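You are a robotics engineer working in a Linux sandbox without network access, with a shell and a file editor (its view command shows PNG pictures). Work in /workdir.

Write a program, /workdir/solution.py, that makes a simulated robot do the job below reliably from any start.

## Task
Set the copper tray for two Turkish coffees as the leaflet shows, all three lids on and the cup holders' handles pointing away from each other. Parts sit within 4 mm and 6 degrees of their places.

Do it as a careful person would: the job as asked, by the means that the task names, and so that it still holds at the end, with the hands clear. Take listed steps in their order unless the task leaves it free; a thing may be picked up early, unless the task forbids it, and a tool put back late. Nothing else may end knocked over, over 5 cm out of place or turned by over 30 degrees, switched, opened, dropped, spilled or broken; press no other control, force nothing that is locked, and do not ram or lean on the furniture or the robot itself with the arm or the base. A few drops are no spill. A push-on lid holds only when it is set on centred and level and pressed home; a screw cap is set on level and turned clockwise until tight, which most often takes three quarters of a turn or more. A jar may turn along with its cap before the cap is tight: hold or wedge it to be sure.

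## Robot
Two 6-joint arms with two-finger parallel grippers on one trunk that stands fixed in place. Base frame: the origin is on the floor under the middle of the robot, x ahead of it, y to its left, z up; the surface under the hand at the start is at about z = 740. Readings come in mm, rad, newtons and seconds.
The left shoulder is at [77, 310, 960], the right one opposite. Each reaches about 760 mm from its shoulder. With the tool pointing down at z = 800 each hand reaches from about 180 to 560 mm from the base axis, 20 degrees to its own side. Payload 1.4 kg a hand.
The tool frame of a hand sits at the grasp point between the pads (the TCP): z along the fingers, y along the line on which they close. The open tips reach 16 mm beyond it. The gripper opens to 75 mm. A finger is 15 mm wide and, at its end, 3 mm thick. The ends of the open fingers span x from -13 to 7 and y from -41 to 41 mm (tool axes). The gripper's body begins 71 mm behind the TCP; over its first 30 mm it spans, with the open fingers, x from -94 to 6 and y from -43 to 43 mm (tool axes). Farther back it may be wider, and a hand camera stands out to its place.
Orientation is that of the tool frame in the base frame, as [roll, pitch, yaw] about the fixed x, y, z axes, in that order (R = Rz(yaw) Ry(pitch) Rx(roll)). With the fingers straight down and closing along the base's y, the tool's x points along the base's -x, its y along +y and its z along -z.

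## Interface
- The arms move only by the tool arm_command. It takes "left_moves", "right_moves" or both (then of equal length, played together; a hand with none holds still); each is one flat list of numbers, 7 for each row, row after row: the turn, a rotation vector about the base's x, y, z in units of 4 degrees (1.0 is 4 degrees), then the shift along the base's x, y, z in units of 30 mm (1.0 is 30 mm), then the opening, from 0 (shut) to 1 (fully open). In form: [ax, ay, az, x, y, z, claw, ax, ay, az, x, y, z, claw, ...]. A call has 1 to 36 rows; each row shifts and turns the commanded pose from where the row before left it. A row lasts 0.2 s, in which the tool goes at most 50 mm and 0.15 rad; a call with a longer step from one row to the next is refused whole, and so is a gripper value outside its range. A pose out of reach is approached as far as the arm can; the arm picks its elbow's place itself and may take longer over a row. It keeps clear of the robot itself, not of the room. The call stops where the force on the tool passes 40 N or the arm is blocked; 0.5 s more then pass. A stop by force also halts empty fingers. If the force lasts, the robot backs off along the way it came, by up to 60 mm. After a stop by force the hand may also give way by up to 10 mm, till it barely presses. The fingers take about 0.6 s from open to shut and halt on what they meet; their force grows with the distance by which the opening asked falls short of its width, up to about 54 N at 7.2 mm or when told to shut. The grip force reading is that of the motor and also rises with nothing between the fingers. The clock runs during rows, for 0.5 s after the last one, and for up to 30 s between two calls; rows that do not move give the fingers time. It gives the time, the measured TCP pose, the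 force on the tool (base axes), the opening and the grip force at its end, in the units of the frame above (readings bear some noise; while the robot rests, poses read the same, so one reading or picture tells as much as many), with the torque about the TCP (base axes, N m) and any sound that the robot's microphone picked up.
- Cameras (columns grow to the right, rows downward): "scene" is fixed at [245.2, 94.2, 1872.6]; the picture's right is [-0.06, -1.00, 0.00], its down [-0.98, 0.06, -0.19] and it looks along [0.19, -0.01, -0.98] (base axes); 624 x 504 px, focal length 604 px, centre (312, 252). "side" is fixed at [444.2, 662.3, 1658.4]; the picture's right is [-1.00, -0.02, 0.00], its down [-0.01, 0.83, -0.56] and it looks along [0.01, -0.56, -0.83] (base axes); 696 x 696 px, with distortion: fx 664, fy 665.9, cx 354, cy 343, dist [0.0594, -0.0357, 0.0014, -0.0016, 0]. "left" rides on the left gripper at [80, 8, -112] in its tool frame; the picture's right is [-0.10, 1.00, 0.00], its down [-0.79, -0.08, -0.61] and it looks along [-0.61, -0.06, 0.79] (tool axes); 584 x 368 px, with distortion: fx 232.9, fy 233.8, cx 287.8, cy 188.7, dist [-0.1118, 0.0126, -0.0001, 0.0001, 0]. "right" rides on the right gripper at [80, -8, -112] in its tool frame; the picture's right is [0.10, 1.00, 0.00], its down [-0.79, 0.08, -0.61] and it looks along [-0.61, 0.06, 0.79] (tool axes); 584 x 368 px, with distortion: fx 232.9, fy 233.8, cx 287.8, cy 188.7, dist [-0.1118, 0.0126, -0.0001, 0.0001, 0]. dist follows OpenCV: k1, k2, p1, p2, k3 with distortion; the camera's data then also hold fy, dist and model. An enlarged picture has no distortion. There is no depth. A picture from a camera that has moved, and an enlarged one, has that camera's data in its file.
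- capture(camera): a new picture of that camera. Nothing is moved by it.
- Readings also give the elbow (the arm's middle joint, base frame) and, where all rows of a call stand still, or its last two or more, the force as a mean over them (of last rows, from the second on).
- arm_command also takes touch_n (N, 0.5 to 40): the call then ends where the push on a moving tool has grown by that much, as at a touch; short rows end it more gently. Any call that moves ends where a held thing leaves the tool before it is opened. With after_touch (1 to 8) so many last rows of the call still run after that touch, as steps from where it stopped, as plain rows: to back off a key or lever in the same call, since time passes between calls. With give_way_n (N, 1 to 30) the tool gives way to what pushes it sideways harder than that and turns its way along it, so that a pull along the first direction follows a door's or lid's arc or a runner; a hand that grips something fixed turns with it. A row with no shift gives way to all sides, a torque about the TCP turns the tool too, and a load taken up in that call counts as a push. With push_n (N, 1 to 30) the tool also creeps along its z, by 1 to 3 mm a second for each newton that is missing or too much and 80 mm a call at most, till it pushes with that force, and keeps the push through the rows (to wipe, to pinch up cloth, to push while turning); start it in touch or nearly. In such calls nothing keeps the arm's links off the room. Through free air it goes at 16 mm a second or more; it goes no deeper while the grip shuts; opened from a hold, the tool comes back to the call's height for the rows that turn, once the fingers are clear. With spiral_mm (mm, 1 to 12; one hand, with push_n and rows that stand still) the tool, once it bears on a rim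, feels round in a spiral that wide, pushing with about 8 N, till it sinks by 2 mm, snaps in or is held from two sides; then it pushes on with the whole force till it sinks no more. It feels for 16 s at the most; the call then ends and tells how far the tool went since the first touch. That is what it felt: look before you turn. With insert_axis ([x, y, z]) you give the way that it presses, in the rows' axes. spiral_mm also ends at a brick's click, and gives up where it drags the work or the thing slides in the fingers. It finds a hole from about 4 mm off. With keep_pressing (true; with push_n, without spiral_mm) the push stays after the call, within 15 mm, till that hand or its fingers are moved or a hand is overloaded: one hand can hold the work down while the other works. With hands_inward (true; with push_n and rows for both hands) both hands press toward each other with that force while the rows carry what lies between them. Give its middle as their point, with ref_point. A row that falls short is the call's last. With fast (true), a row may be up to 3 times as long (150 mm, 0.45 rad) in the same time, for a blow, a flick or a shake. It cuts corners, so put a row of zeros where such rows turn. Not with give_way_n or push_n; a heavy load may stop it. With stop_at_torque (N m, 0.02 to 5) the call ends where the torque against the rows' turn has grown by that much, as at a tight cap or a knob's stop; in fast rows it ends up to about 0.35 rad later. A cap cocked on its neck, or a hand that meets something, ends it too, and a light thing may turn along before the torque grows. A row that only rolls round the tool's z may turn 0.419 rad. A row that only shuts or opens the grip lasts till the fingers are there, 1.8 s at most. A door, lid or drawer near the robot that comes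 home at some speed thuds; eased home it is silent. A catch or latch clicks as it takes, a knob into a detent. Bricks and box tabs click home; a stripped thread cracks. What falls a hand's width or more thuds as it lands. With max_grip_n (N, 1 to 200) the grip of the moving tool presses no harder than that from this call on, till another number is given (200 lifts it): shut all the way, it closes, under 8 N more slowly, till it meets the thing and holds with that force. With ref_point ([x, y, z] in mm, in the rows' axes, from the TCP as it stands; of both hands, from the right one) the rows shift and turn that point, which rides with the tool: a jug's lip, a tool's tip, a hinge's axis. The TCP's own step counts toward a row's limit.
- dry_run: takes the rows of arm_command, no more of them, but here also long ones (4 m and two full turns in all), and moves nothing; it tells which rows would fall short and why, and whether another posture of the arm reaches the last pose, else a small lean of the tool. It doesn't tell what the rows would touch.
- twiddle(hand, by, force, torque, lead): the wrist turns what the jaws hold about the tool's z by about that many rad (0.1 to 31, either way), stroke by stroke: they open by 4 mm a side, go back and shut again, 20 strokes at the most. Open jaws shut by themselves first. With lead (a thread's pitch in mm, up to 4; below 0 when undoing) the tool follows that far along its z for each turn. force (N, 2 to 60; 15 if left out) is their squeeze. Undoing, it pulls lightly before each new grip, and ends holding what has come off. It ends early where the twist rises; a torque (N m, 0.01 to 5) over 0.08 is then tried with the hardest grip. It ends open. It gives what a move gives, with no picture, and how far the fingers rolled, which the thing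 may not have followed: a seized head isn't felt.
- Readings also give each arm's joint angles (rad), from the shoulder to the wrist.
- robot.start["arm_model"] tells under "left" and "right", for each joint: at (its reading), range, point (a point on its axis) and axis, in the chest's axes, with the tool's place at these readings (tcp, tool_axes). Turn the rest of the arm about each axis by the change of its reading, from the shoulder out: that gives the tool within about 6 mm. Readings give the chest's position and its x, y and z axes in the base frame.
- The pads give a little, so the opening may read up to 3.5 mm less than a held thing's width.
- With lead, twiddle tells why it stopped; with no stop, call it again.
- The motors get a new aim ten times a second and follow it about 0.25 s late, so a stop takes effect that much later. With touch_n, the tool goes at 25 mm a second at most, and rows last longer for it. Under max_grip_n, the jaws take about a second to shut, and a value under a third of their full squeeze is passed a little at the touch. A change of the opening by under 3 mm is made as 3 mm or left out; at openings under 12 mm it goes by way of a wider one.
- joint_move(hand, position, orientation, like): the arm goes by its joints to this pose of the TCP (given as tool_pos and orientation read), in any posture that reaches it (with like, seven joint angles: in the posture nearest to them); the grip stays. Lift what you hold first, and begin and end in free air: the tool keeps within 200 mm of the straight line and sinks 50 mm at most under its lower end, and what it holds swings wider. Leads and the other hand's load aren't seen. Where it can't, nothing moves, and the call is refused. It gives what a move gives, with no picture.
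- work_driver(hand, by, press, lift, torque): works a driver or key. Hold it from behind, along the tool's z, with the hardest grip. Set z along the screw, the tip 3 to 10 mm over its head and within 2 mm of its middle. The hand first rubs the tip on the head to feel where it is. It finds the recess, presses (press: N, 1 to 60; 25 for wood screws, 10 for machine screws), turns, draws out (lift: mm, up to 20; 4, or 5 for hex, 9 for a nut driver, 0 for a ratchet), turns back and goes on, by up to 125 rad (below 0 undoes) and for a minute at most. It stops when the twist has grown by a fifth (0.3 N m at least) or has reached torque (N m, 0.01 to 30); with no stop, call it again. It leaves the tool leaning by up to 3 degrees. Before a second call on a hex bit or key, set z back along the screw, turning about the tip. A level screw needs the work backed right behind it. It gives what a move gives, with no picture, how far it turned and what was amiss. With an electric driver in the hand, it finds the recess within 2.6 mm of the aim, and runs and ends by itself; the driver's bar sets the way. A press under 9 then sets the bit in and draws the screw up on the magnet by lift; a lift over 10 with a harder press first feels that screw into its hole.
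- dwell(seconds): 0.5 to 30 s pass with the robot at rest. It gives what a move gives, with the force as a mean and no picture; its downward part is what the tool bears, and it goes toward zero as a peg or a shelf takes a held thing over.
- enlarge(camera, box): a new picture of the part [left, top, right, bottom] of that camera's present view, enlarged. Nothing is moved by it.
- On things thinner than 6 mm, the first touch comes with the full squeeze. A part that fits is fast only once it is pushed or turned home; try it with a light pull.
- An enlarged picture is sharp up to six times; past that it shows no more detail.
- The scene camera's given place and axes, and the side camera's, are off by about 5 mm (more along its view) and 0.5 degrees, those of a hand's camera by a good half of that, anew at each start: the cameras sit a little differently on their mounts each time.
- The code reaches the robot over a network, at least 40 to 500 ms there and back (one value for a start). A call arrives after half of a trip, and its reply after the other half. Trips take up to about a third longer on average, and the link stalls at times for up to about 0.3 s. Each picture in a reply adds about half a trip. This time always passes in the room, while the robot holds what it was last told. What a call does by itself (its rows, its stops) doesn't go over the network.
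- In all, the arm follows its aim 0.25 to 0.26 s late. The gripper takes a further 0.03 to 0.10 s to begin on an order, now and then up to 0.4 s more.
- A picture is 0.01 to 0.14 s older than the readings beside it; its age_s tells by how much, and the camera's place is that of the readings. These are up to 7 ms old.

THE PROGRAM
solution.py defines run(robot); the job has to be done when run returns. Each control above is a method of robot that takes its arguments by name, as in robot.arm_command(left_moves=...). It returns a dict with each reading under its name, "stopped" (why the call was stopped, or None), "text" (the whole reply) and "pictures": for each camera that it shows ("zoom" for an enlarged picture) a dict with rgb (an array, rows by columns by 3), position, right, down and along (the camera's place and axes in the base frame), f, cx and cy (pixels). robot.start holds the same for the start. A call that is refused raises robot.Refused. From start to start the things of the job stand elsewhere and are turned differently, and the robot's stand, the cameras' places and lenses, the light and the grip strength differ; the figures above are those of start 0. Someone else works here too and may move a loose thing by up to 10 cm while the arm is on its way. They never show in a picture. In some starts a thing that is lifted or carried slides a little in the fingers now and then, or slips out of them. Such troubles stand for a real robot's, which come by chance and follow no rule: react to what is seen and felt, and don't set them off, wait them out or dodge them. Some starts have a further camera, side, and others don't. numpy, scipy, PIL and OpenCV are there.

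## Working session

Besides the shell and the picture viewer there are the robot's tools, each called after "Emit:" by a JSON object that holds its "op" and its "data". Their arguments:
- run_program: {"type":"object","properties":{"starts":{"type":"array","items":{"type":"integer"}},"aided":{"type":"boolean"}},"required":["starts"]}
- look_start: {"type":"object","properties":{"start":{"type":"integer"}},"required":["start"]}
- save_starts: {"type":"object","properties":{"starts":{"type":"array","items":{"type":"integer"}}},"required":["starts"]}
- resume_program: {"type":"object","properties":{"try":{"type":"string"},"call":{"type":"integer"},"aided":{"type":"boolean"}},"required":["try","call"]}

Start 0 reads:
clock: 0.0
left_tool_pos: [270.1, 454.5, 992.1]
left_orientation: [3.133, -0.005, -3.138]
left_contact_force: [0.0, -1.0, 0.0]
left_torque: [0.03, -0.03, -0.01]
left_finger_gap: 74.9
left_grasp_force: 0.0
left_joint angles: [-0.541, 0.096, 0.0, 1.677, 1.368, 1.581, -0.538]
left_elbow: [98.8, 323.0, 1223.2]
right_tool_pos: [340.3, -200.6, 976.6]
right_orientation: [3.129, 0.008, 3.142]
right_contact_force: [-0.3, -0.2, -0.2]
right_torque: [0.01, 0.02, -0.01]
right_finger_gap: 74.9
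right_grasp_force: 0.0
right_joint angles: [0.293, 0.246, 0.0, 1.562, 1.325, 1.562, 0.293]
right_elbow: [140.1, -275.9, 1216.0]
chest position: [-0.1, 0.0, 960.1]
chest axes: [[1.0, -0.0002, 0.0], [0.0002, 1.0, 0.0], [0.0, 0.0, 1.0]]
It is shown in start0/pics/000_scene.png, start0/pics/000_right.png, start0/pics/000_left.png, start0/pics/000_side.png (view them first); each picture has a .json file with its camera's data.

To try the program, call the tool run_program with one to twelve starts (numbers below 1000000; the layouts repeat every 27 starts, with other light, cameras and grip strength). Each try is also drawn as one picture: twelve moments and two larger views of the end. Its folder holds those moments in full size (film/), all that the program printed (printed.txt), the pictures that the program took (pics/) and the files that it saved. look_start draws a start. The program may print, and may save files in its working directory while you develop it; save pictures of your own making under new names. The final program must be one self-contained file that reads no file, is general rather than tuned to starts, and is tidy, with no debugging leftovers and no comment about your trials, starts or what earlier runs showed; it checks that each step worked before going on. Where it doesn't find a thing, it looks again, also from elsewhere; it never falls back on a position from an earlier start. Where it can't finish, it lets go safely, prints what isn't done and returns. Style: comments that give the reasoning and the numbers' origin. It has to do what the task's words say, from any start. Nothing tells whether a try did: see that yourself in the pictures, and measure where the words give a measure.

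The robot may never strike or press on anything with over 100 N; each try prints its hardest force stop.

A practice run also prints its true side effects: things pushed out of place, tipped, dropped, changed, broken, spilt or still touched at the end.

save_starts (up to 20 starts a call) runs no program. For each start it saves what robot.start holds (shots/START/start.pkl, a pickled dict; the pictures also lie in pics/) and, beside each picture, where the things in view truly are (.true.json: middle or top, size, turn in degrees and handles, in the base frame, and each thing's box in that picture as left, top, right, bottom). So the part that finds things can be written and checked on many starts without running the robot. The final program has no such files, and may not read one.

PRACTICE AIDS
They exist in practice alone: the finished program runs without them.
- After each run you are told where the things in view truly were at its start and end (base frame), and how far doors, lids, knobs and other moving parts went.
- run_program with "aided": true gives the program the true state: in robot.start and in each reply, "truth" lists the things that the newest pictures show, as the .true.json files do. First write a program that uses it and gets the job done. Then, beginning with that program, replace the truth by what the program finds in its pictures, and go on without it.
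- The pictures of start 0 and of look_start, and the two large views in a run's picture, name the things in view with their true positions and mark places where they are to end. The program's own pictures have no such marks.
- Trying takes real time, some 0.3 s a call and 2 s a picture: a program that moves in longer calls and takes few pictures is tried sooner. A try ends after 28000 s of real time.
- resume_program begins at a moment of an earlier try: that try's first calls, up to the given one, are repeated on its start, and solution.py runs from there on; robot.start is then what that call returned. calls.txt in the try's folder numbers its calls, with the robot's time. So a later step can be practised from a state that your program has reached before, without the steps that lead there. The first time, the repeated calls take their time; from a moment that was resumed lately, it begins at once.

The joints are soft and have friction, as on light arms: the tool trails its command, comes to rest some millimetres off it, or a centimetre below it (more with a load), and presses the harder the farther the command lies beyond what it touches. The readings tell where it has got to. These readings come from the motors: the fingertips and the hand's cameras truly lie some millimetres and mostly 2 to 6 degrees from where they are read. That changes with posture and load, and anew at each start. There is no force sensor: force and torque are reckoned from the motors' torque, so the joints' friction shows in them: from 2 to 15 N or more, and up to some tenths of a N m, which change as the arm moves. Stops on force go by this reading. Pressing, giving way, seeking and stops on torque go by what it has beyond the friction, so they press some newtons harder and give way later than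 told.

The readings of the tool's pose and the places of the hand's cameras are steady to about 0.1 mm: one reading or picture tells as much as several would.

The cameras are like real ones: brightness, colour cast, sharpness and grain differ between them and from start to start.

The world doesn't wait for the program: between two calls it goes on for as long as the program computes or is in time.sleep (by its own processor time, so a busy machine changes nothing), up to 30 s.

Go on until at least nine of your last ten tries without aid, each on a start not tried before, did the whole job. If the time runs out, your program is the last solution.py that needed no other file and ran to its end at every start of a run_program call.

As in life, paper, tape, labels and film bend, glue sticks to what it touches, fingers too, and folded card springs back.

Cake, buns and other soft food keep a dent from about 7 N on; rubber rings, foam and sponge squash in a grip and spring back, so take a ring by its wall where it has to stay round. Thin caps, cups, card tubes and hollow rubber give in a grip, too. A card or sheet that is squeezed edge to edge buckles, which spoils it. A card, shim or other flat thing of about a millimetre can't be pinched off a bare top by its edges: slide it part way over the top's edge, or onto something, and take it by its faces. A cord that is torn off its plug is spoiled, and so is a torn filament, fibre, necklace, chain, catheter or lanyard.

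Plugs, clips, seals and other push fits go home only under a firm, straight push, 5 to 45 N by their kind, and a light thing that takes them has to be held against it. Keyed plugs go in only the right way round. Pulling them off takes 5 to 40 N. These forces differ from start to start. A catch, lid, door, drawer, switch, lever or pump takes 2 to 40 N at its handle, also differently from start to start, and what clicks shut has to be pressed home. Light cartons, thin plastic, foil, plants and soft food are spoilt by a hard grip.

```bash
cd /workdir; ls -laR . | head -60; cat start0/pics/*.json; nproc; free -g; python3 -c "import cv2, scipy, numpy, sys; print(cv2.__version__, scipy.__version__, numpy.__version__, sys.version)"; pip list 2>/dev/null
```

```text
.:
total 16
drwxr-xr-x  4 agent agent 4096 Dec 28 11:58 .
drwxr-xr-x 22 root  root  4096 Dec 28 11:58 ..
drwxr-xr-x  2 agent agent 4096 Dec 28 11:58 pics
drwxr-xr-x  3 agent agent 4096 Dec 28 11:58 start0

./pics:
total 8
drwxr-xr-x 2 agent agent 4096 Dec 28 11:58 .
drwxr-xr-x 4 agent agent 4096 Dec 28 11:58 ..

./start0:
total 12
drwxr-xr-x 3 agent agent 4096 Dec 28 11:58 .
drwxr-xr-x 4 agent agent 4096 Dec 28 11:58 ..
drwxr-xr-x 2 agent agent 4096 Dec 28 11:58 pics

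./start0/pics:
total 1844
drwxr-xr-x 2 agent agent   4096 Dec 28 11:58 .
drwxr-xr-x 3 agent agent   4096 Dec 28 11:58 ..
-rw-r--r-- 1 agent agent    275 Jan  1  1970 000_left.json
-rw-r--r-- 1 agent agent 297009 Jan  1  1970 000_left.png
-rw-r--r-- 1 agent agent    274 Jan  1  1970 000_right.json
-rw-r--r-- 1 agent agent 366225 Jan  1  1970 000_right.png
-rw-r--r-- 1 agent agent    195 Jan  1  1970 000_scene.json
-rw-r--r-- 1 agent agent 498288 Jan  1  1970 000_scene.png
-rw-r--r-- 1 agent agent    276 Jan  1  1970 000_side.json
-rw-r--r-- 1 agent agent 696263 Jan  1  1970 000_side.png
{"position": [190.8, 461.6, 1104.6], "right": [0.0942, 0.9955, 0.0093], "down": [0.7898, -0.0804, 0.6081], "along": [0.6061, -0.0499, -0.7938], "f": 232.9, "cx": 287.8, "cy": 188.7, "fy": 233.8, "dist": [-0.1118, 0.0126, -0.0001, 0.0001, 0], "model": "radial", "age_s": 0.02}{"position": [259.4, -209.2, 1088.6], "right": [-0.0982, 0.9951, 0.0117], "down": [0.7814, 0.0698, 0.6201], "along": [0.6162, 0.07, -0.7845], "f": 232.9, "cx": 287.8, "cy": 188.7, "fy": 233.8, "dist": [-0.1118, 0.0126, -0.0001, 0.0001, 0], "model": "radial", "age_s": 0.043}{"position": [245.2, 94.2, 1872.6], "right": [-0.0645, -0.9979, 0.0], "down": [-0.9789, 0.0633, -0.1941], "along": [0.1937, -0.0125, -0.981], "f": 603.6, "cx": 312.0, "cy": 252.0, "age_s": 0.039}{"position": [444.2, 662.3, 1658.4], "right": [-0.9999, -0.0157, 0.0], "down": [-0.0129, 0.8255, -0.5642], "along": [0.0088, -0.5641, -0.8256], "f": 664.0, "cx": 354.0, "cy": 343.0, "fy": 665.9, "dist": [0.0594, -0.0357, 0.0014, -0.0016, 0], "model": "radial", "age_s": 0.044}2
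               total        used        free      shared  buff/cache   available
Mem:               3           0           3           0           0           3
Swap:              0           0           0
4.12.0 1.16.1 2.3.5 3.13.15 (main, Aug  5 2026, 12:25:43) [GCC 15.3.0]
```

View /workdir/start0/pics/000_scene.png

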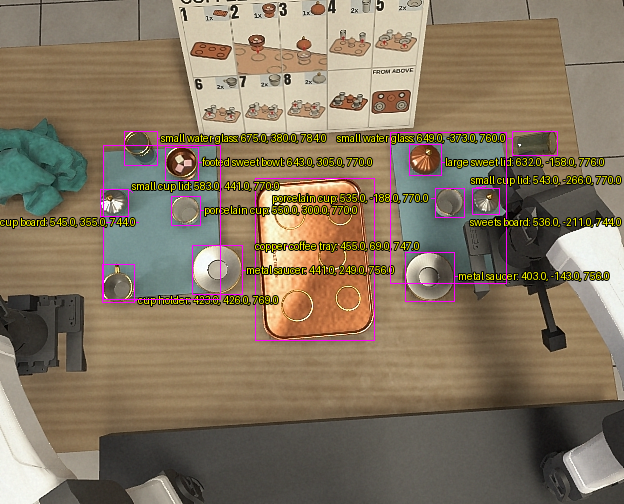

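View /workdir/start0/pics/000_side.png

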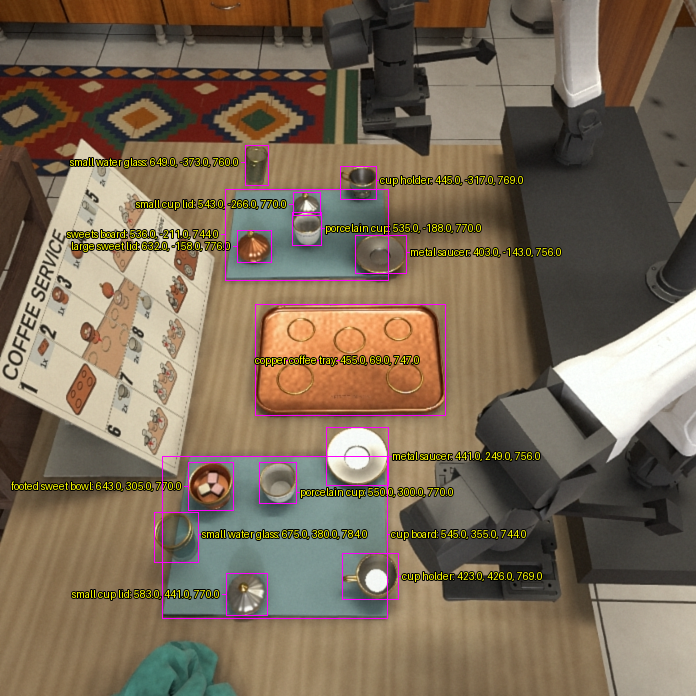

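View /workdir/start0/pics/000_right.png

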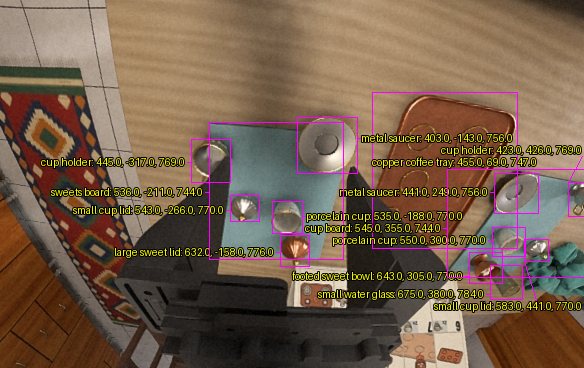

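View /workdir/start0/pics/000_left.png

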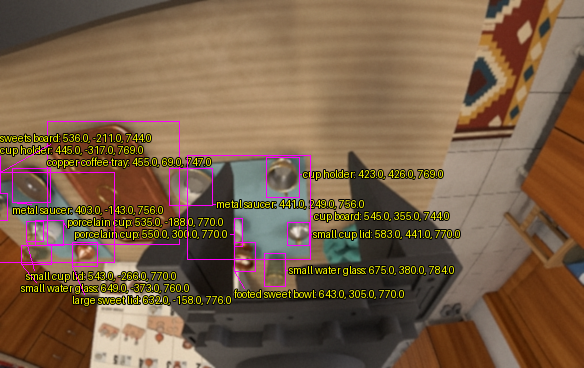

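Emit:
{"op": "save_starts", "data": {"starts": [0,1,2,3,4,5,6,7,8,9,10,11,12,13,14,15,16,17,18,19]}}

```text
shots/0: start.pkl, pics/000_scene.true.json, pics/000_right.true.json, pics/000_left.true.json, pics/000_side.true.json
shots/1: start.pkl, pics/000_scene.true.json, pics/000_right.true.json, pics/000_left.true.json, pics/000_side.true.json
shots/2: start.pkl, pics/000_scene.true.json, pics/000_right.true.json, pics/000_left.true.json, pics/000_side.true.json
shots/3: start.pkl, pics/000_scene.true.json, pics/000_right.true.json, pics/000_left.true.json, pics/000_side.true.json
shots/4: start.pkl, pics/000_scene.true.json, pics/000_right.true.json, pics/000_left.true.json, pics/000_side.true.json
shots/5: start.pkl, pics/000_scene.true.json, pics/000_right.true.json, pics/000_left.true.json, pics/000_side.true.json
shots/6: start.pkl, pics/000_scene.true.json, pics/000_right.true.json, pics/000_left.true.json, pics/000_side.true.json
shots/7: start.pkl, pics/000_scene.true.json, pics/000_right.true.json, pics/000_left.true.json, pics/000_side.true.json
shots/8: start.pkl, pics/000_scene.true.json, pics/000_right.true.json, pics/000_left.true.json, pics/000_side.true.json
shots/9: start.pkl, pics/000_scene.true.json, pics/000_right.true.json, pics/000_left.true.json, pics/000_side.true.json
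shots/10: start.pkl, pics/000_scene.true.json, pics/000_right.true.json, pics/000_left.true.json, pics/000_side.true.json
shots/11: start.pkl, pics/000_scene.true.json, pics/000_right.true.json, pics/000_left.true.json, pics/000_side.true.json
shots/12: start.pkl, pics/000_scene.true.json, pics/000_right.true.json, pics/000_left.true.json, pics/000_side.true.json
shots/13: start.pkl, pics/000_scene.true.json, pics/000_right.true.json, pics/000_left.true.json, pics/000_side.true.json
shots/14: start.pkl, pics/000_scene.true.json, pics/000_right.true.json, pics/000_left.true.json, pics/000_side.true.json
shots/15: start.pkl, pics/000_scene.true.json, pics/000_right.true.json, pics/000_left.true.json, pics/000_side.true.json
shots/16: start.pkl, pics/000_scene.true.json, pics/000_right.true.json, pics/000_left.true.json, pics/000_side.true.json
shots/17: start.pkl, pics/000_scene.true.json, pics/000_right.true.json, pics/000_left.true.json, pics/000_side.true.json
shots/18: start.pkl, pics/000_scene.true.json, pics/000_right.true.json, pics/000_left.true.json, pics/000_side.true.json
shots/19: start.pkl, pics/000_scene.true.json, pics/000_right.true.json, pics/000_left.true.json, pics/000_side.true.json
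```

```bash
cd /workdir; ls -R shots | head -40; cat shots/0/pics/*scene*.true.json
```

```text
shots:
0
1
10
11
12
13
14
15
16
17
18
19
2
3
4
5
6
7
8
9

shots/0:
pics
start.pkl

shots/0/pics:
000_left.json
000_left.png
000_left.true.json
000_right.json
000_right.png
000_right.true.json
000_scene.json
000_scene.png
000_scene.true.json
000_side.json
000_side.png
000_side.true.json

{"time_s": 0.0, "things": [{"name": "copper coffee tray", "centre": [455.0, 69.0, 747.0], "size": [300.0, 205.0, 14.0], "yaw": -179.0, "tilt": 0, "foot_top_z": [740.0, 754.0], "box": [255, 178, 374, 340]}, {"name": "metal saucer", "centre": [441.0, 249.0, 756.0], "size": [90.0, 90.0, 16.0], "yaw": -80.0, "tilt": 0, "foot_top_z": [748.0, 764.0], "box": [192, 245, 242, 294]}, {"name": "cup holder", "centre": [423.0, 426.0, 769.0], "size": [72.0, 53.0, 42.0], "yaw": 4.0, "tilt": 0, "foot_top_z": [748.0, 790.0], "box": [102, 264, 134, 302]}, {"name": "porcelain cup", "centre": [550.0, 300.0, 770.0], "size": [51.0, 51.0, 45.0], "yaw": -90.0, "tilt": 0, "foot_top_z": [748.0, 793.0], "box": [171, 196, 200, 225]}, {"name": "small cup lid", "centre": [583.0, 441.0, 770.0], "size": [51.0, 51.0, 45.0], "yaw": 106.0, "tilt": 0, "foot_top_z": [748.0, 793.0], "box": [100, 189, 128, 216]}, {"name": "small water glass", "centre": [675.0, 380.0, 784.0], "size": [46.0, 46.0, 72.0], "yaw": -8.0, "tilt": 0, "foot_top_z": [748.0, 820.0], "box": [124, 131, 157, 165]}, {"name": "metal saucer", "centre": [403.0, -143.0, 756.0], "size": [90.0, 90.0, 16.0], "yaw": 60.0, "tilt": 0, "foot_top_z": [748.0, 763.0], "box": [405, 252, 454, 301]}, {"name": "cup holder", "centre": [445.0, -317.0, 769.0], "size": [72.0, 53.0, 42.0], "yaw": -20.0, "tilt": 0, "foot_top_z": [748.0, 790.0]}, {"name": "porcelain cup", "centre": [535.0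, -188.0, 770.0], "size": [51.0, 51.0, 45.0], "yaw": 24.0, "tilt": 0, "foot_top_z": [748.0, 793.0], "box": [435, 188, 464, 217]}, {"name": "small cup lid", "centre": [543.0, -266.0, 770.0], "size": [51.0, 51.0, 45.0], "yaw": -88.0, "tilt": 0, "foot_top_z": [748.0, 793.0], "box": [472, 188, 499, 214]}, {"name": "small water glass", "centre": [649.0, -373.0, 760.0], "size": [46.0, 46.0, 72.0], "yaw": -178.0, "tilt": 87, "foot_top_z": [730.0, 790.0], "box": [512, 131, 557, 155]}, {"name": "footed sweet bowl", "centre": [643.0, 305.0, 770.0], "size": [59.0, 59.0, 44.0], "yaw": -90.0, "tilt": 0, "foot_top_z": [748.0, 792.0], "box": [165, 147, 198, 180]}, {"name": "large sweet lid", "centre": [632.0, -158.0, 776.0], "size": [61.0, 61.0, 56.0], "yaw": -88.0, "tilt": 0, "foot_top_z": [748.0, 804.0], "box": [409, 144, 441, 175]}, {"name": "sweets board", "centre": [536.0, -211.0, 744.0], "size": [220.0, 290.0, 8.0], "yaw": -88.0, "tilt": 0, "foot_top_z": [740.0, 748.0], "box": [390, 132, 506, 283]}, {"name": "cup board", "centre": [545.0, 355.0, 744.0], "size": [220.0, 290.0, 8.0], "yaw": -90.0, "tilt": 0, "foot_top_z": [740.0, 748.0], "box": [103, 145, 220, 299]}]}
```

Emit:
{"op": "save_starts", "data": {"starts": [20,21,22,23,24,25,26,27,28,29,30,31,32,33,34,35,36,37,38,39]}}

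```text
shots/20: start.pkl, pics/000_scene.true.json, pics/000_right.true.json, pics/000_left.true.json, pics/000_side.true.json
shots/21: start.pkl, pics/000_scene.true.json, pics/000_right.true.json, pics/000_left.true.json, pics/000_side.true.json
shots/22: start.pkl, pics/000_scene.true.json, pics/000_right.true.json, pics/000_left.true.json, pics/000_side.true.json
shots/23: start.pkl, pics/000_scene.true.json, pics/000_right.true.json, pics/000_left.true.json, pics/000_side.true.json
shots/24: start.pkl, pics/000_scene.true.json, pics/000_right.true.json, pics/000_left.true.json, pics/000_side.true.json
shots/25: start.pkl, pics/000_scene.true.json, pics/000_right.true.json, pics/000_left.true.json, pics/000_side.true.json
shots/26: start.pkl, pics/000_scene.true.json, pics/000_right.true.json, pics/000_left.true.json, pics/000_side.true.json
shots/27: start.pkl, pics/000_scene.true.json, pics/000_right.true.json, pics/000_left.true.json, pics/000_side.true.json
shots/28: start.pkl, pics/000_scene.true.json, pics/000_right.true.json, pics/000_left.true.json, pics/000_side.true.json
shots/29: start.pkl, pics/000_scene.true.json, pics/000_right.true.json, pics/000_left.true.json, pics/000_side.true.json
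shots/30: start.pkl, pics/000_scene.true.json, pics/000_right.true.json, pics/000_left.true.json, pics/000_side.true.json
shots/31: start.pkl, pics/000_scene.true.json, pics/000_right.true.json, pics/000_left.true.json, pics/000_side.true.json
shots/32: start.pkl, pics/000_scene.true.json, pics/000_right.true.json, pics/000_left.true.json, pics/000_side.true.json
shots/33: start.pkl, pics/000_scene.true.json, pics/000_right.true.json, pics/000_left.true.json, pics/000_side.true.json
shots/34: start.pkl, pics/000_scene.true.json, pics/000_right.true.json, pics/000_left.true.json, pics/000_side.true.json
shots/35: start.pkl, pics/000_scene.true.json, pics/000_right.true.json, pics/000_left.true.json, pics/000_side.true.json
shots/36: start.pkl, pics/000_scene.true.json, pics/000_right.true.json, pics/000_left.true.json, pics/000_side.true.json
shots/37: start.pkl, pics/000_scene.true.json, pics/000_right.true.json, pics/000_left.true.json, pics/000_side.true.json
shots/38: start.pkl, pics/000_scene.true.json, pics/000_right.true.json, pics/000_left.true.json, pics/000_side.true.json
shots/39: start.pkl, pics/000_scene.true.json, pics/000_right.true.json, pics/000_left.true.json, pics/000_side.true.json
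```

```bash
cd /workdir; cat > show.py <<'E'
import pickle, json, sys, numpy as np, cv2
d=pickle.load(open('shots/0/start.pkl','rb'))
for k,v in d.items():
    if k=='pictures':
        for c,p in v.items(): print(c,{a:(b if a!='rgb' else b.shape) for a,b in p.items()})
    else: print(k,v)
ims=[cv2.imread(f'shots/{i}/pics/000_scene.png') for i in range(20)]
print([i.shape for i in ims])
E
python3 show.py; python3 - <<'E'
import json
for s in range(20):
    T={}
    for c in ['scene','side','left','right']:
        try:
            for t in json.load(open(f'/workdir/shots/{s}/pics/000_{c}.true.json'))['things']:
                T[(t['name'],tuple(t['centre']))]=t
        except Exception as e: print(e)
    print('START',s, json.load(open(f'/workdir/shots/{s}/pics/000_scene.json'))['position'])
    if s<6:
      for k,t in sorted(T.items()): print('  ',t['name'],t['centre'],t['size'],t['yaw'],t['tilt'],t['foot_top_z'])
E
```

```text
stopped None
text clock: 0.0
left_tool_pos: [270.1, 454.5, 992.1]
left_orientation: [3.133, -0.005, -3.138]
left_contact_force: [0.0, -1.0, 0.0]
left_torque: [0.03, -0.03, -0.01]
left_finger_gap: 74.9
left_grasp_force: 0.0
left_joint angles: [-0.541, 0.096, 0.0, 1.677, 1.368, 1.581, -0.538]
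left_elbow: [98.8, 323.0, 1223.2]
right_tool_pos: [340.3, -200.6, 976.6]
right_orientation: [3.129, 0.008, 3.142]
right_contact_force: [-0.3, -0.2, -0.2]
right_torque: [0.01, 0.02, -0.01]
right_finger_gap: 74.9
right_grasp_force: 0.0
right_joint angles: [0.293, 0.246, 0.0, 1.562, 1.325, 1.562, 0.293]
right_elbow: [140.1, -275.9, 1216.0]
chest position: [-0.1, 0.0, 960.1]
chest axes: [[1.0, -0.0002, 0.0], [0.0002, 1.0, 0.0], [0.0, 0.0, 1.0]]
clock 0.0
left_tool_pos [270.1, 454.5, 992.1]
left_orientation [3.133, -0.005, -3.138]
left_contact_force [0.0, -1.0, 0.0]
left_torque [0.03, -0.03, -0.01]
left_finger_gap 74.9
left_grasp_force 0.0
left_joint angles [-0.541, 0.096, 0.0, 1.677, 1.368, 1.581, -0.538]
left_elbow [98.8, 323.0, 1223.2]
right_tool_pos [340.3, -200.6, 976.6]
right_orientation [3.129, 0.008, 3.142]
right_contact_force [-0.3, -0.2, -0.2]
right_torque [0.01, 0.02, -0.01]
right_finger_gap 74.9
right_grasp_force 0.0
right_joint angles [0.293, 0.246, 0.0, 1.562, 1.325, 1.562, 0.293]
right_elbow [140.1, -275.9, 1216.0]
chest position [-0.1, 0.0, 960.1]
chest axes [[1.0, -0.0002, 0.0], [0.0002, 1.0, 0.0], [0.0, 0.0, 1.0]]
scene {'position': array([ 245.2,   94.2, 1872.6]), 'right': array([-0.0645, -0.9979,  0.    ]), 'down': array([-0.9789,  0.0633, -0.1941]), 'along': array([ 0.1937, -0.0125, -0.981 ]), 'f': 603.6, 'cx': 312.0, 'cy': 252.0, 'age_s': 0.039, 'rgb': (504, 624, 3)}
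right {'position': array([ 259.4, -209.2, 1088.6]), 'right': array([-0.0982,  0.9951,  0.0117]), 'down': array([0.7814, 0.0698, 0.6201]), 'along': array([ 0.6162,  0.07  , -0.7845]), 'f': 232.9, 'cx': 287.8, 'cy': 188.7, 'fy': 233.8, 'dist': array([-1.118e-01,  1.260e-02, -1.000e-04,  1.000e-04,  0.000e+00]), 'model': 'radial', 'age_s': 0.043, 'rgb': (368, 584, 3)}
left {'position': array([ 190.8,  461.6, 1104.6]), 'right': array([0.0942, 0.9955, 0.0093]), 'down': array([ 0.7898, -0.0804,  0.6081]), 'along': array([ 0.6061, -0.0499, -0.7938]), 'f': 232.9, 'cx': 287.8, 'cy': 188.7, 'fy': 233.8, 'dist': array([-1.118e-01,  1.260e-02, -1.000e-04,  1.000e-04,  0.000e+00]), 'model': 'radial', 'age_s': 0.02, 'rgb': (368, 584, 3)}
side {'position': array([ 444.2,  662.3, 1658.4]), 'right': array([-0.9999, -0.0157,  0.    ]), 'down': array([-0.0129,  0.8255, -0.5642]), 'along': array([ 0.0088, -0.5641, -0.8256]), 'f': 664.0, 'cx': 354.0, 'cy': 343.0, 'fy': 665.9, 'dist': array([ 0.0594, -0.0357,  0.0014, -0.0016,  0.    ]), 'model': 'radial', 'age_s': 0.044, 'rgb': (696, 696, 3)}
arm_model {'left': {'at': [-0.54158, 0.09617, 0.0, 1.67744, 1.36764, 1.58144, -0.53843], 'range': [[-2.58309, 3.01942], [-1.53589, 2.05949], [0.0, 0.0], [0.03491, 3.05433], [-1.53589, 1.53589], [0.03491, 3.10669], [-2.05949, 2.05949]], 'point': [[60.0, 300.0, -40.9], [77.2, 310.3, 0.0], [77.2, 310.3, 0.0], [98.9, 323.4, 262.8], [314.8, 453.3, 272.2], [348.7, 473.7, 198.2], [314.7, 453.7, 162.9]], 'axis': [[0.0, 0.0, -1.0], [-0.5155, 0.8569, 0.0], [0.0, 0.0, 0.0], [-0.5155, 0.8569, 0.0], [-0.5155, 0.8569, 0.0], [0.8569, 0.5155, 0.0004], [0.0051, -0.0093, 0.9999]], 'slides': [False, False, False, False, False, False, False], 'tcp': [270.0, 454.7, 32.2], 'tool_axes': [[-1.0, -0.0032, 0.0051], [-0.0032, 1.0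, 0.0093], [-0.0051, 0.0093, -0.9999]]}, 'right': {'at': [0.29356, 0.24539, 0.0, 1.5612, 1.32401, 1.56172, 0.29322], 'range': [[-2.58309, 3.01942], [-1.53589, 2.05949], [0.0, 0.0], [0.03491, 3.05433], [-1.53589, 1.53589], [0.03491, 3.10669], [-2.05949, 2.05949]], 'point': [[60.0, -300.0, -40.9], [79.1, -294.2, 0.0], [79.1, -294.2, 0.0], [140.5, -275.6, 256.1], [382.0, -202.6, 257.2], [420.5, -191.0, 183.6], [383.0, -202.0, 147.9]], 'axis': [[0.0, 0.0, 1.0], [-0.2894, 0.9572, 0.0], [0.0, 0.0, 0.0], [-0.2894, 0.9572, 0.0], [-0.2894, 0.9572, 0.0], [-0.9571, -0.2894, -0.011], [0.0079, 0.0118, -0.9999]], 'slides': [False, False, False, False, False, False, False], 'tcp': [340.1, -200.5, 16.6], 'tool_axes': [[-1.0, -0.0005, -0.0079], [-0.0005, 0.9999, 0.0118], [0.0079, 0.0118, -0.9999]]}}
[(504, 624, 3), (504, 624, 3), (504, 624, 3), (504, 624, 3), (504, 624, 3), (504, 624, 3), (504, 624, 3), (504, 624, 3), (504, 624, 3), (504, 624, 3), (504, 624, 3), (504, 624, 3), (504, 624, 3), (504, 624, 3), (504, 624, 3), (504, 624, 3), (504, 624, 3), (504, 624, 3), (504, 624, 3), (504, 624, 3)]
START 0 [245.2, 94.2, 1872.6]
   copper coffee tray [455.0, 69.0, 747.0] [300.0, 205.0, 14.0] -179.0 0 [740.0, 754.0]
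   cup board [545.0, 355.0, 744.0] [220.0, 290.0, 8.0] -90.0 0 [740.0, 748.0]
   cup holder [423.0, 426.0, 769.0] [72.0, 53.0, 42.0] 4.0 0 [748.0, 790.0]
   cup holder [445.0, -317.0, 769.0] [72.0, 53.0, 42.0] -20.0 0 [748.0, 790.0]
   footed sweet bowl [643.0, 305.0, 770.0] [59.0, 59.0, 44.0] -90.0 0 [748.0, 792.0]
   large sweet lid [632.0, -158.0, 776.0] [61.0, 61.0, 56.0] -88.0 0 [748.0, 804.0]
   metal saucer [403.0, -143.0, 756.0] [90.0, 90.0, 16.0] 60.0 0 [748.0, 763.0]
   metal saucer [441.0, 249.0, 756.0] [90.0, 90.0, 16.0] -80.0 0 [748.0, 764.0]
   porcelain cup [535.0, -188.0, 770.0] [51.0, 51.0, 45.0] 24.0 0 [748.0, 793.0]
   porcelain cup [550.0, 300.0, 770.0] [51.0, 51.0, 45.0] -90.0 0 [748.0, 793.0]
   small cup lid [543.0, -266.0, 770.0] [51.0, 51.0, 45.0] -88.0 0 [748.0, 793.0]
   small cup lid [583.0, 441.0, 770.0] [51.0, 51.0, 45.0] 106.0 0 [748.0, 793.0]
   small water glass [649.0, -373.0, 760.0] [46.0, 46.0, 72.0] -178.0 87 [730.0, 790.0]
   small water glass [675.0, 380.0, 784.0] [46.0, 46.0, 72.0] -8.0 0 [748.0, 820.0]
   sweets board [536.0, -211.0, 744.0] [220.0, 290.0, 8.0] -88.0 0 [740.0, 748.0]
START 1 [199.0, -74.8, 1867.6]
   copper coffee tray [496.0, 87.0, 747.0] [300.0, 205.0, 14.0] 12.0 0 [740.0, 754.0]
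   cup board [535.0, 367.0, 744.0] [220.0, 290.0, 8.0] -88.0 0 [740.0, 748.0]
   cup holder [402.0, -286.0, 769.0] [72.0, 53.0, 42.0] 152.0 0 [748.0, 790.0]
   cup holder [404.0, 504.0, 759.0] [72.0, 53.0, 42.0] 175.0 74 [720.0, 799.0]
   footed sweet bowl [634.0, 320.0, 770.0] [59.0, 59.0, 44.0] -88.0 0 [748.0, 792.0]
   large sweet lid [625.0, -94.0, 772.0] [61.0, 61.0, 56.0] -74.0 11 [737.0, 807.0]
   metal saucer [404.0, -139.0, 756.0] [90.0, 90.0, 16.0] 46.0 0 [748.0, 763.0]
   metal saucer [448.0, 319.0, 756.0] [90.0, 90.0, 16.0] -88.0 0 [748.0, 763.0]
   porcelain cup [550.0, -170.0, 770.0] [51.0, 51.0, 45.0] -90.0 0 [748.0, 793.0]
   porcelain cup [557.0, 325.0, 770.0] [51.0, 51.0, 45.0] -177.0 0 [748.0, 793.0]
   small cup lid [535.0, 393.0, 770.0] [51.0, 51.0, 45.0] -171.0 0 [748.0, 793.0]
   small cup lid [553.0, -270.0, 770.0] [51.0, 51.0, 45.0] -173.0 0 [748.0, 793.0]
   small water glass [660.0, 403.0, 784.0] [46.0, 46.0, 72.0] 14.0 0 [748.0, 820.0]
   small water glass [664.0, -320.0, 784.0] [46.0, 46.0, 72.0] -163.0 0 [748.0, 820.0]
   sweets board [545.0, -225.0, 744.0] [220.0, 290.0, 8.0] -90.0 0 [740.0, 748.0]
START 2 [138.7, -130.7, 1835.7]
   copper coffee tray [465.0, 99.0, 747.0] [300.0, 205.0, 14.0] -173.0 0 [740.0, 754.0]
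   cup board [545.0, 355.0, 744.0] [220.0, 290.0, 8.0] -90.0 0 [740.0, 748.0]
   cup holder [420.0, -303.0, 769.0] [72.0, 53.0, 42.0] -88.0 0 [748.0, 790.0]
   cup holder [457.0, 433.0, 769.0] [72.0, 53.0, 42.0] -37.0 0 [748.0, 790.0]
   footed sweet bowl [625.0, 331.0, 770.0] [59.0, 59.0, 44.0] -165.0 0 [748.0, 792.0]
   large sweet lid [597.0, -204.0, 776.0] [61.0, 61.0, 56.0] 17.0 0 [748.0, 804.0]
   metal saucer [410.0, -197.0, 756.0] [90.0, 90.0, 16.0] 17.0 0 [748.0, 763.0]
   metal saucer [457.0, 310.0, 756.0] [90.0, 90.0, 16.0] -90.0 0 [748.0, 763.0]
   porcelain cup [520.0, -190.0, 770.0] [51.0, 51.0, 45.0] -84.0 0 [748.0, 793.0]
   porcelain cup [550.0, 300.0, 770.0] [51.0, 51.0, 45.0] -90.0 0 [748.0, 793.0]
   small cup lid [543.0, -325.0, 770.0] [51.0, 51.0, 45.0] 131.0 0 [748.0, 793.0]
   small cup lid [570.0, 451.0, 770.0] [51.0, 51.0, 45.0] 7.0 0 [748.0, 793.0]
   small water glass [624.0, -290.0, 784.0] [46.0, 46.0, 72.0] -84.0 0 [748.0, 820.0]
   small water glass [675.0, 408.0, 784.0] [46.0, 46.0, 72.0] 74.0 0 [748.0, 820.0]
START 3 [125.1, 215.9, 1757.0]
   copper coffee tray [520.0, 67.0, 747.0] [300.0, 205.0, 14.0] -90.0 0 [740.0, 754.0]
   cup board [520.0, 364.0, 744.0] [220.0, 290.0, 8.0] -92.0 0 [740.0, 748.0]
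   cup holder [400.0, 426.0, 769.0] [72.0, 53.0, 42.0] -134.0 0 [748.0, 790.0]
   cup holder [404.0, -333.0, 769.0] [72.0, 53.0, 42.0] -112.0 0 [748.0, 790.0]
   footed sweet bowl [616.0, 311.0, 770.0] [59.0, 59.0, 44.0] -92.0 0 [748.0, 792.0]
   large sweet lid [639.0, -145.0, 776.0] [61.0, 61.0, 56.0] -149.0 0 [748.0, 804.0]
   metal saucer [394.0, -190.0, 754.0] [90.0, 90.0, 16.0] 72.0 16 [731.0, 778.0]
   metal saucer [420.0, 291.0, 756.0] [90.0, 90.0, 16.0] -94.0 0 [748.0, 763.0]
   porcelain cup [518.0, -199.0, 770.0] [51.0, 51.0, 45.0] 171.0 0 [748.0, 793.0]
   porcelain cup [523.0, 309.0, 770.0] [51.0, 51.0, 45.0] -92.0 0 [748.0, 793.0]
   small cup lid [530.0, 390.0, 770.0] [51.0, 51.0, 45.0] -98.0 0 [748.0, 793.0]
   small cup lid [590.0, -314.0, 770.0] [51.0, 51.0, 45.0] 104.0 0 [748.0, 793.0]
   small water glass [616.0, 438.0, 784.0] [46.0, 46.0, 72.0] -63.0 0 [748.0, 820.0]
   small water glass [666.0, -266.0, 784.0] [46.0, 46.0, 72.0] -164.0 0 [748.0, 820.0]
   sweets board [545.0, -225.0, 744.0] [220.0, 290.0, 8.0] -90.0 0 [740.0, 748.0]
START 4 [184.1, -198.8, 1824.4]
   copper coffee tray [505.0, 165.0, 747.0] [300.0, 205.0, 14.0] -90.0 0 [740.0, 754.0]
   cup board [545.0, 455.0, 744.0] [220.0, 290.0, 8.0] -90.0 0 [740.0, 748.0]
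   cup holder [330.0, 521.0, 761.0] [72.0, 53.0, 42.0] 171.0 0 [740.0, 782.0]
   cup holder [417.0, -191.0, 769.0] [72.0, 53.0, 42.0] 91.0 0 [748.0, 790.0]
   footed sweet bowl [637.0, 377.0, 770.0] [59.0, 59.0, 44.0] 96.0 0 [748.0, 792.0]
   large sweet lid [643.0, -75.0, 776.0] [61.0, 61.0, 56.0] -90.0 0 [748.0, 804.0]
   metal saucer [437.0, 395.0, 756.0] [90.0, 90.0, 16.0] -161.0 0 [748.0, 763.0]
   metal saucer [453.0, -45.0, 756.0] [90.0, 90.0, 16.0] 89.0 0 [748.0, 763.0]
   porcelain cup [550.0, -70.0, 770.0] [51.0, 51.0, 45.0] -90.0 0 [748.0, 793.0]
   porcelain cup [552.0, 363.0, 770.0] [51.0, 51.0, 45.0] -28.0 0 [748.0, 793.0]
   small cup lid [486.0, 537.0, 770.0] [51.0, 51.0, 45.0] -55.0 0 [748.0, 793.0]
   small cup lid [558.0, -232.0, 770.0] [51.0, 51.0, 45.0] 149.0 0 [748.0, 793.0]
   small water glass [660.0, -193.0, 784.0] [46.0, 46.0, 72.0] -6.0 0 [748.0, 820.0]
   small water glass [663.0, 464.0, 784.0] [46.0, 46.0, 72.0] -64.0 0 [748.0, 820.0]Traceback (most recent call last):
  File "<stdin>", line 11, in <module>
KeyError: 'size'
```

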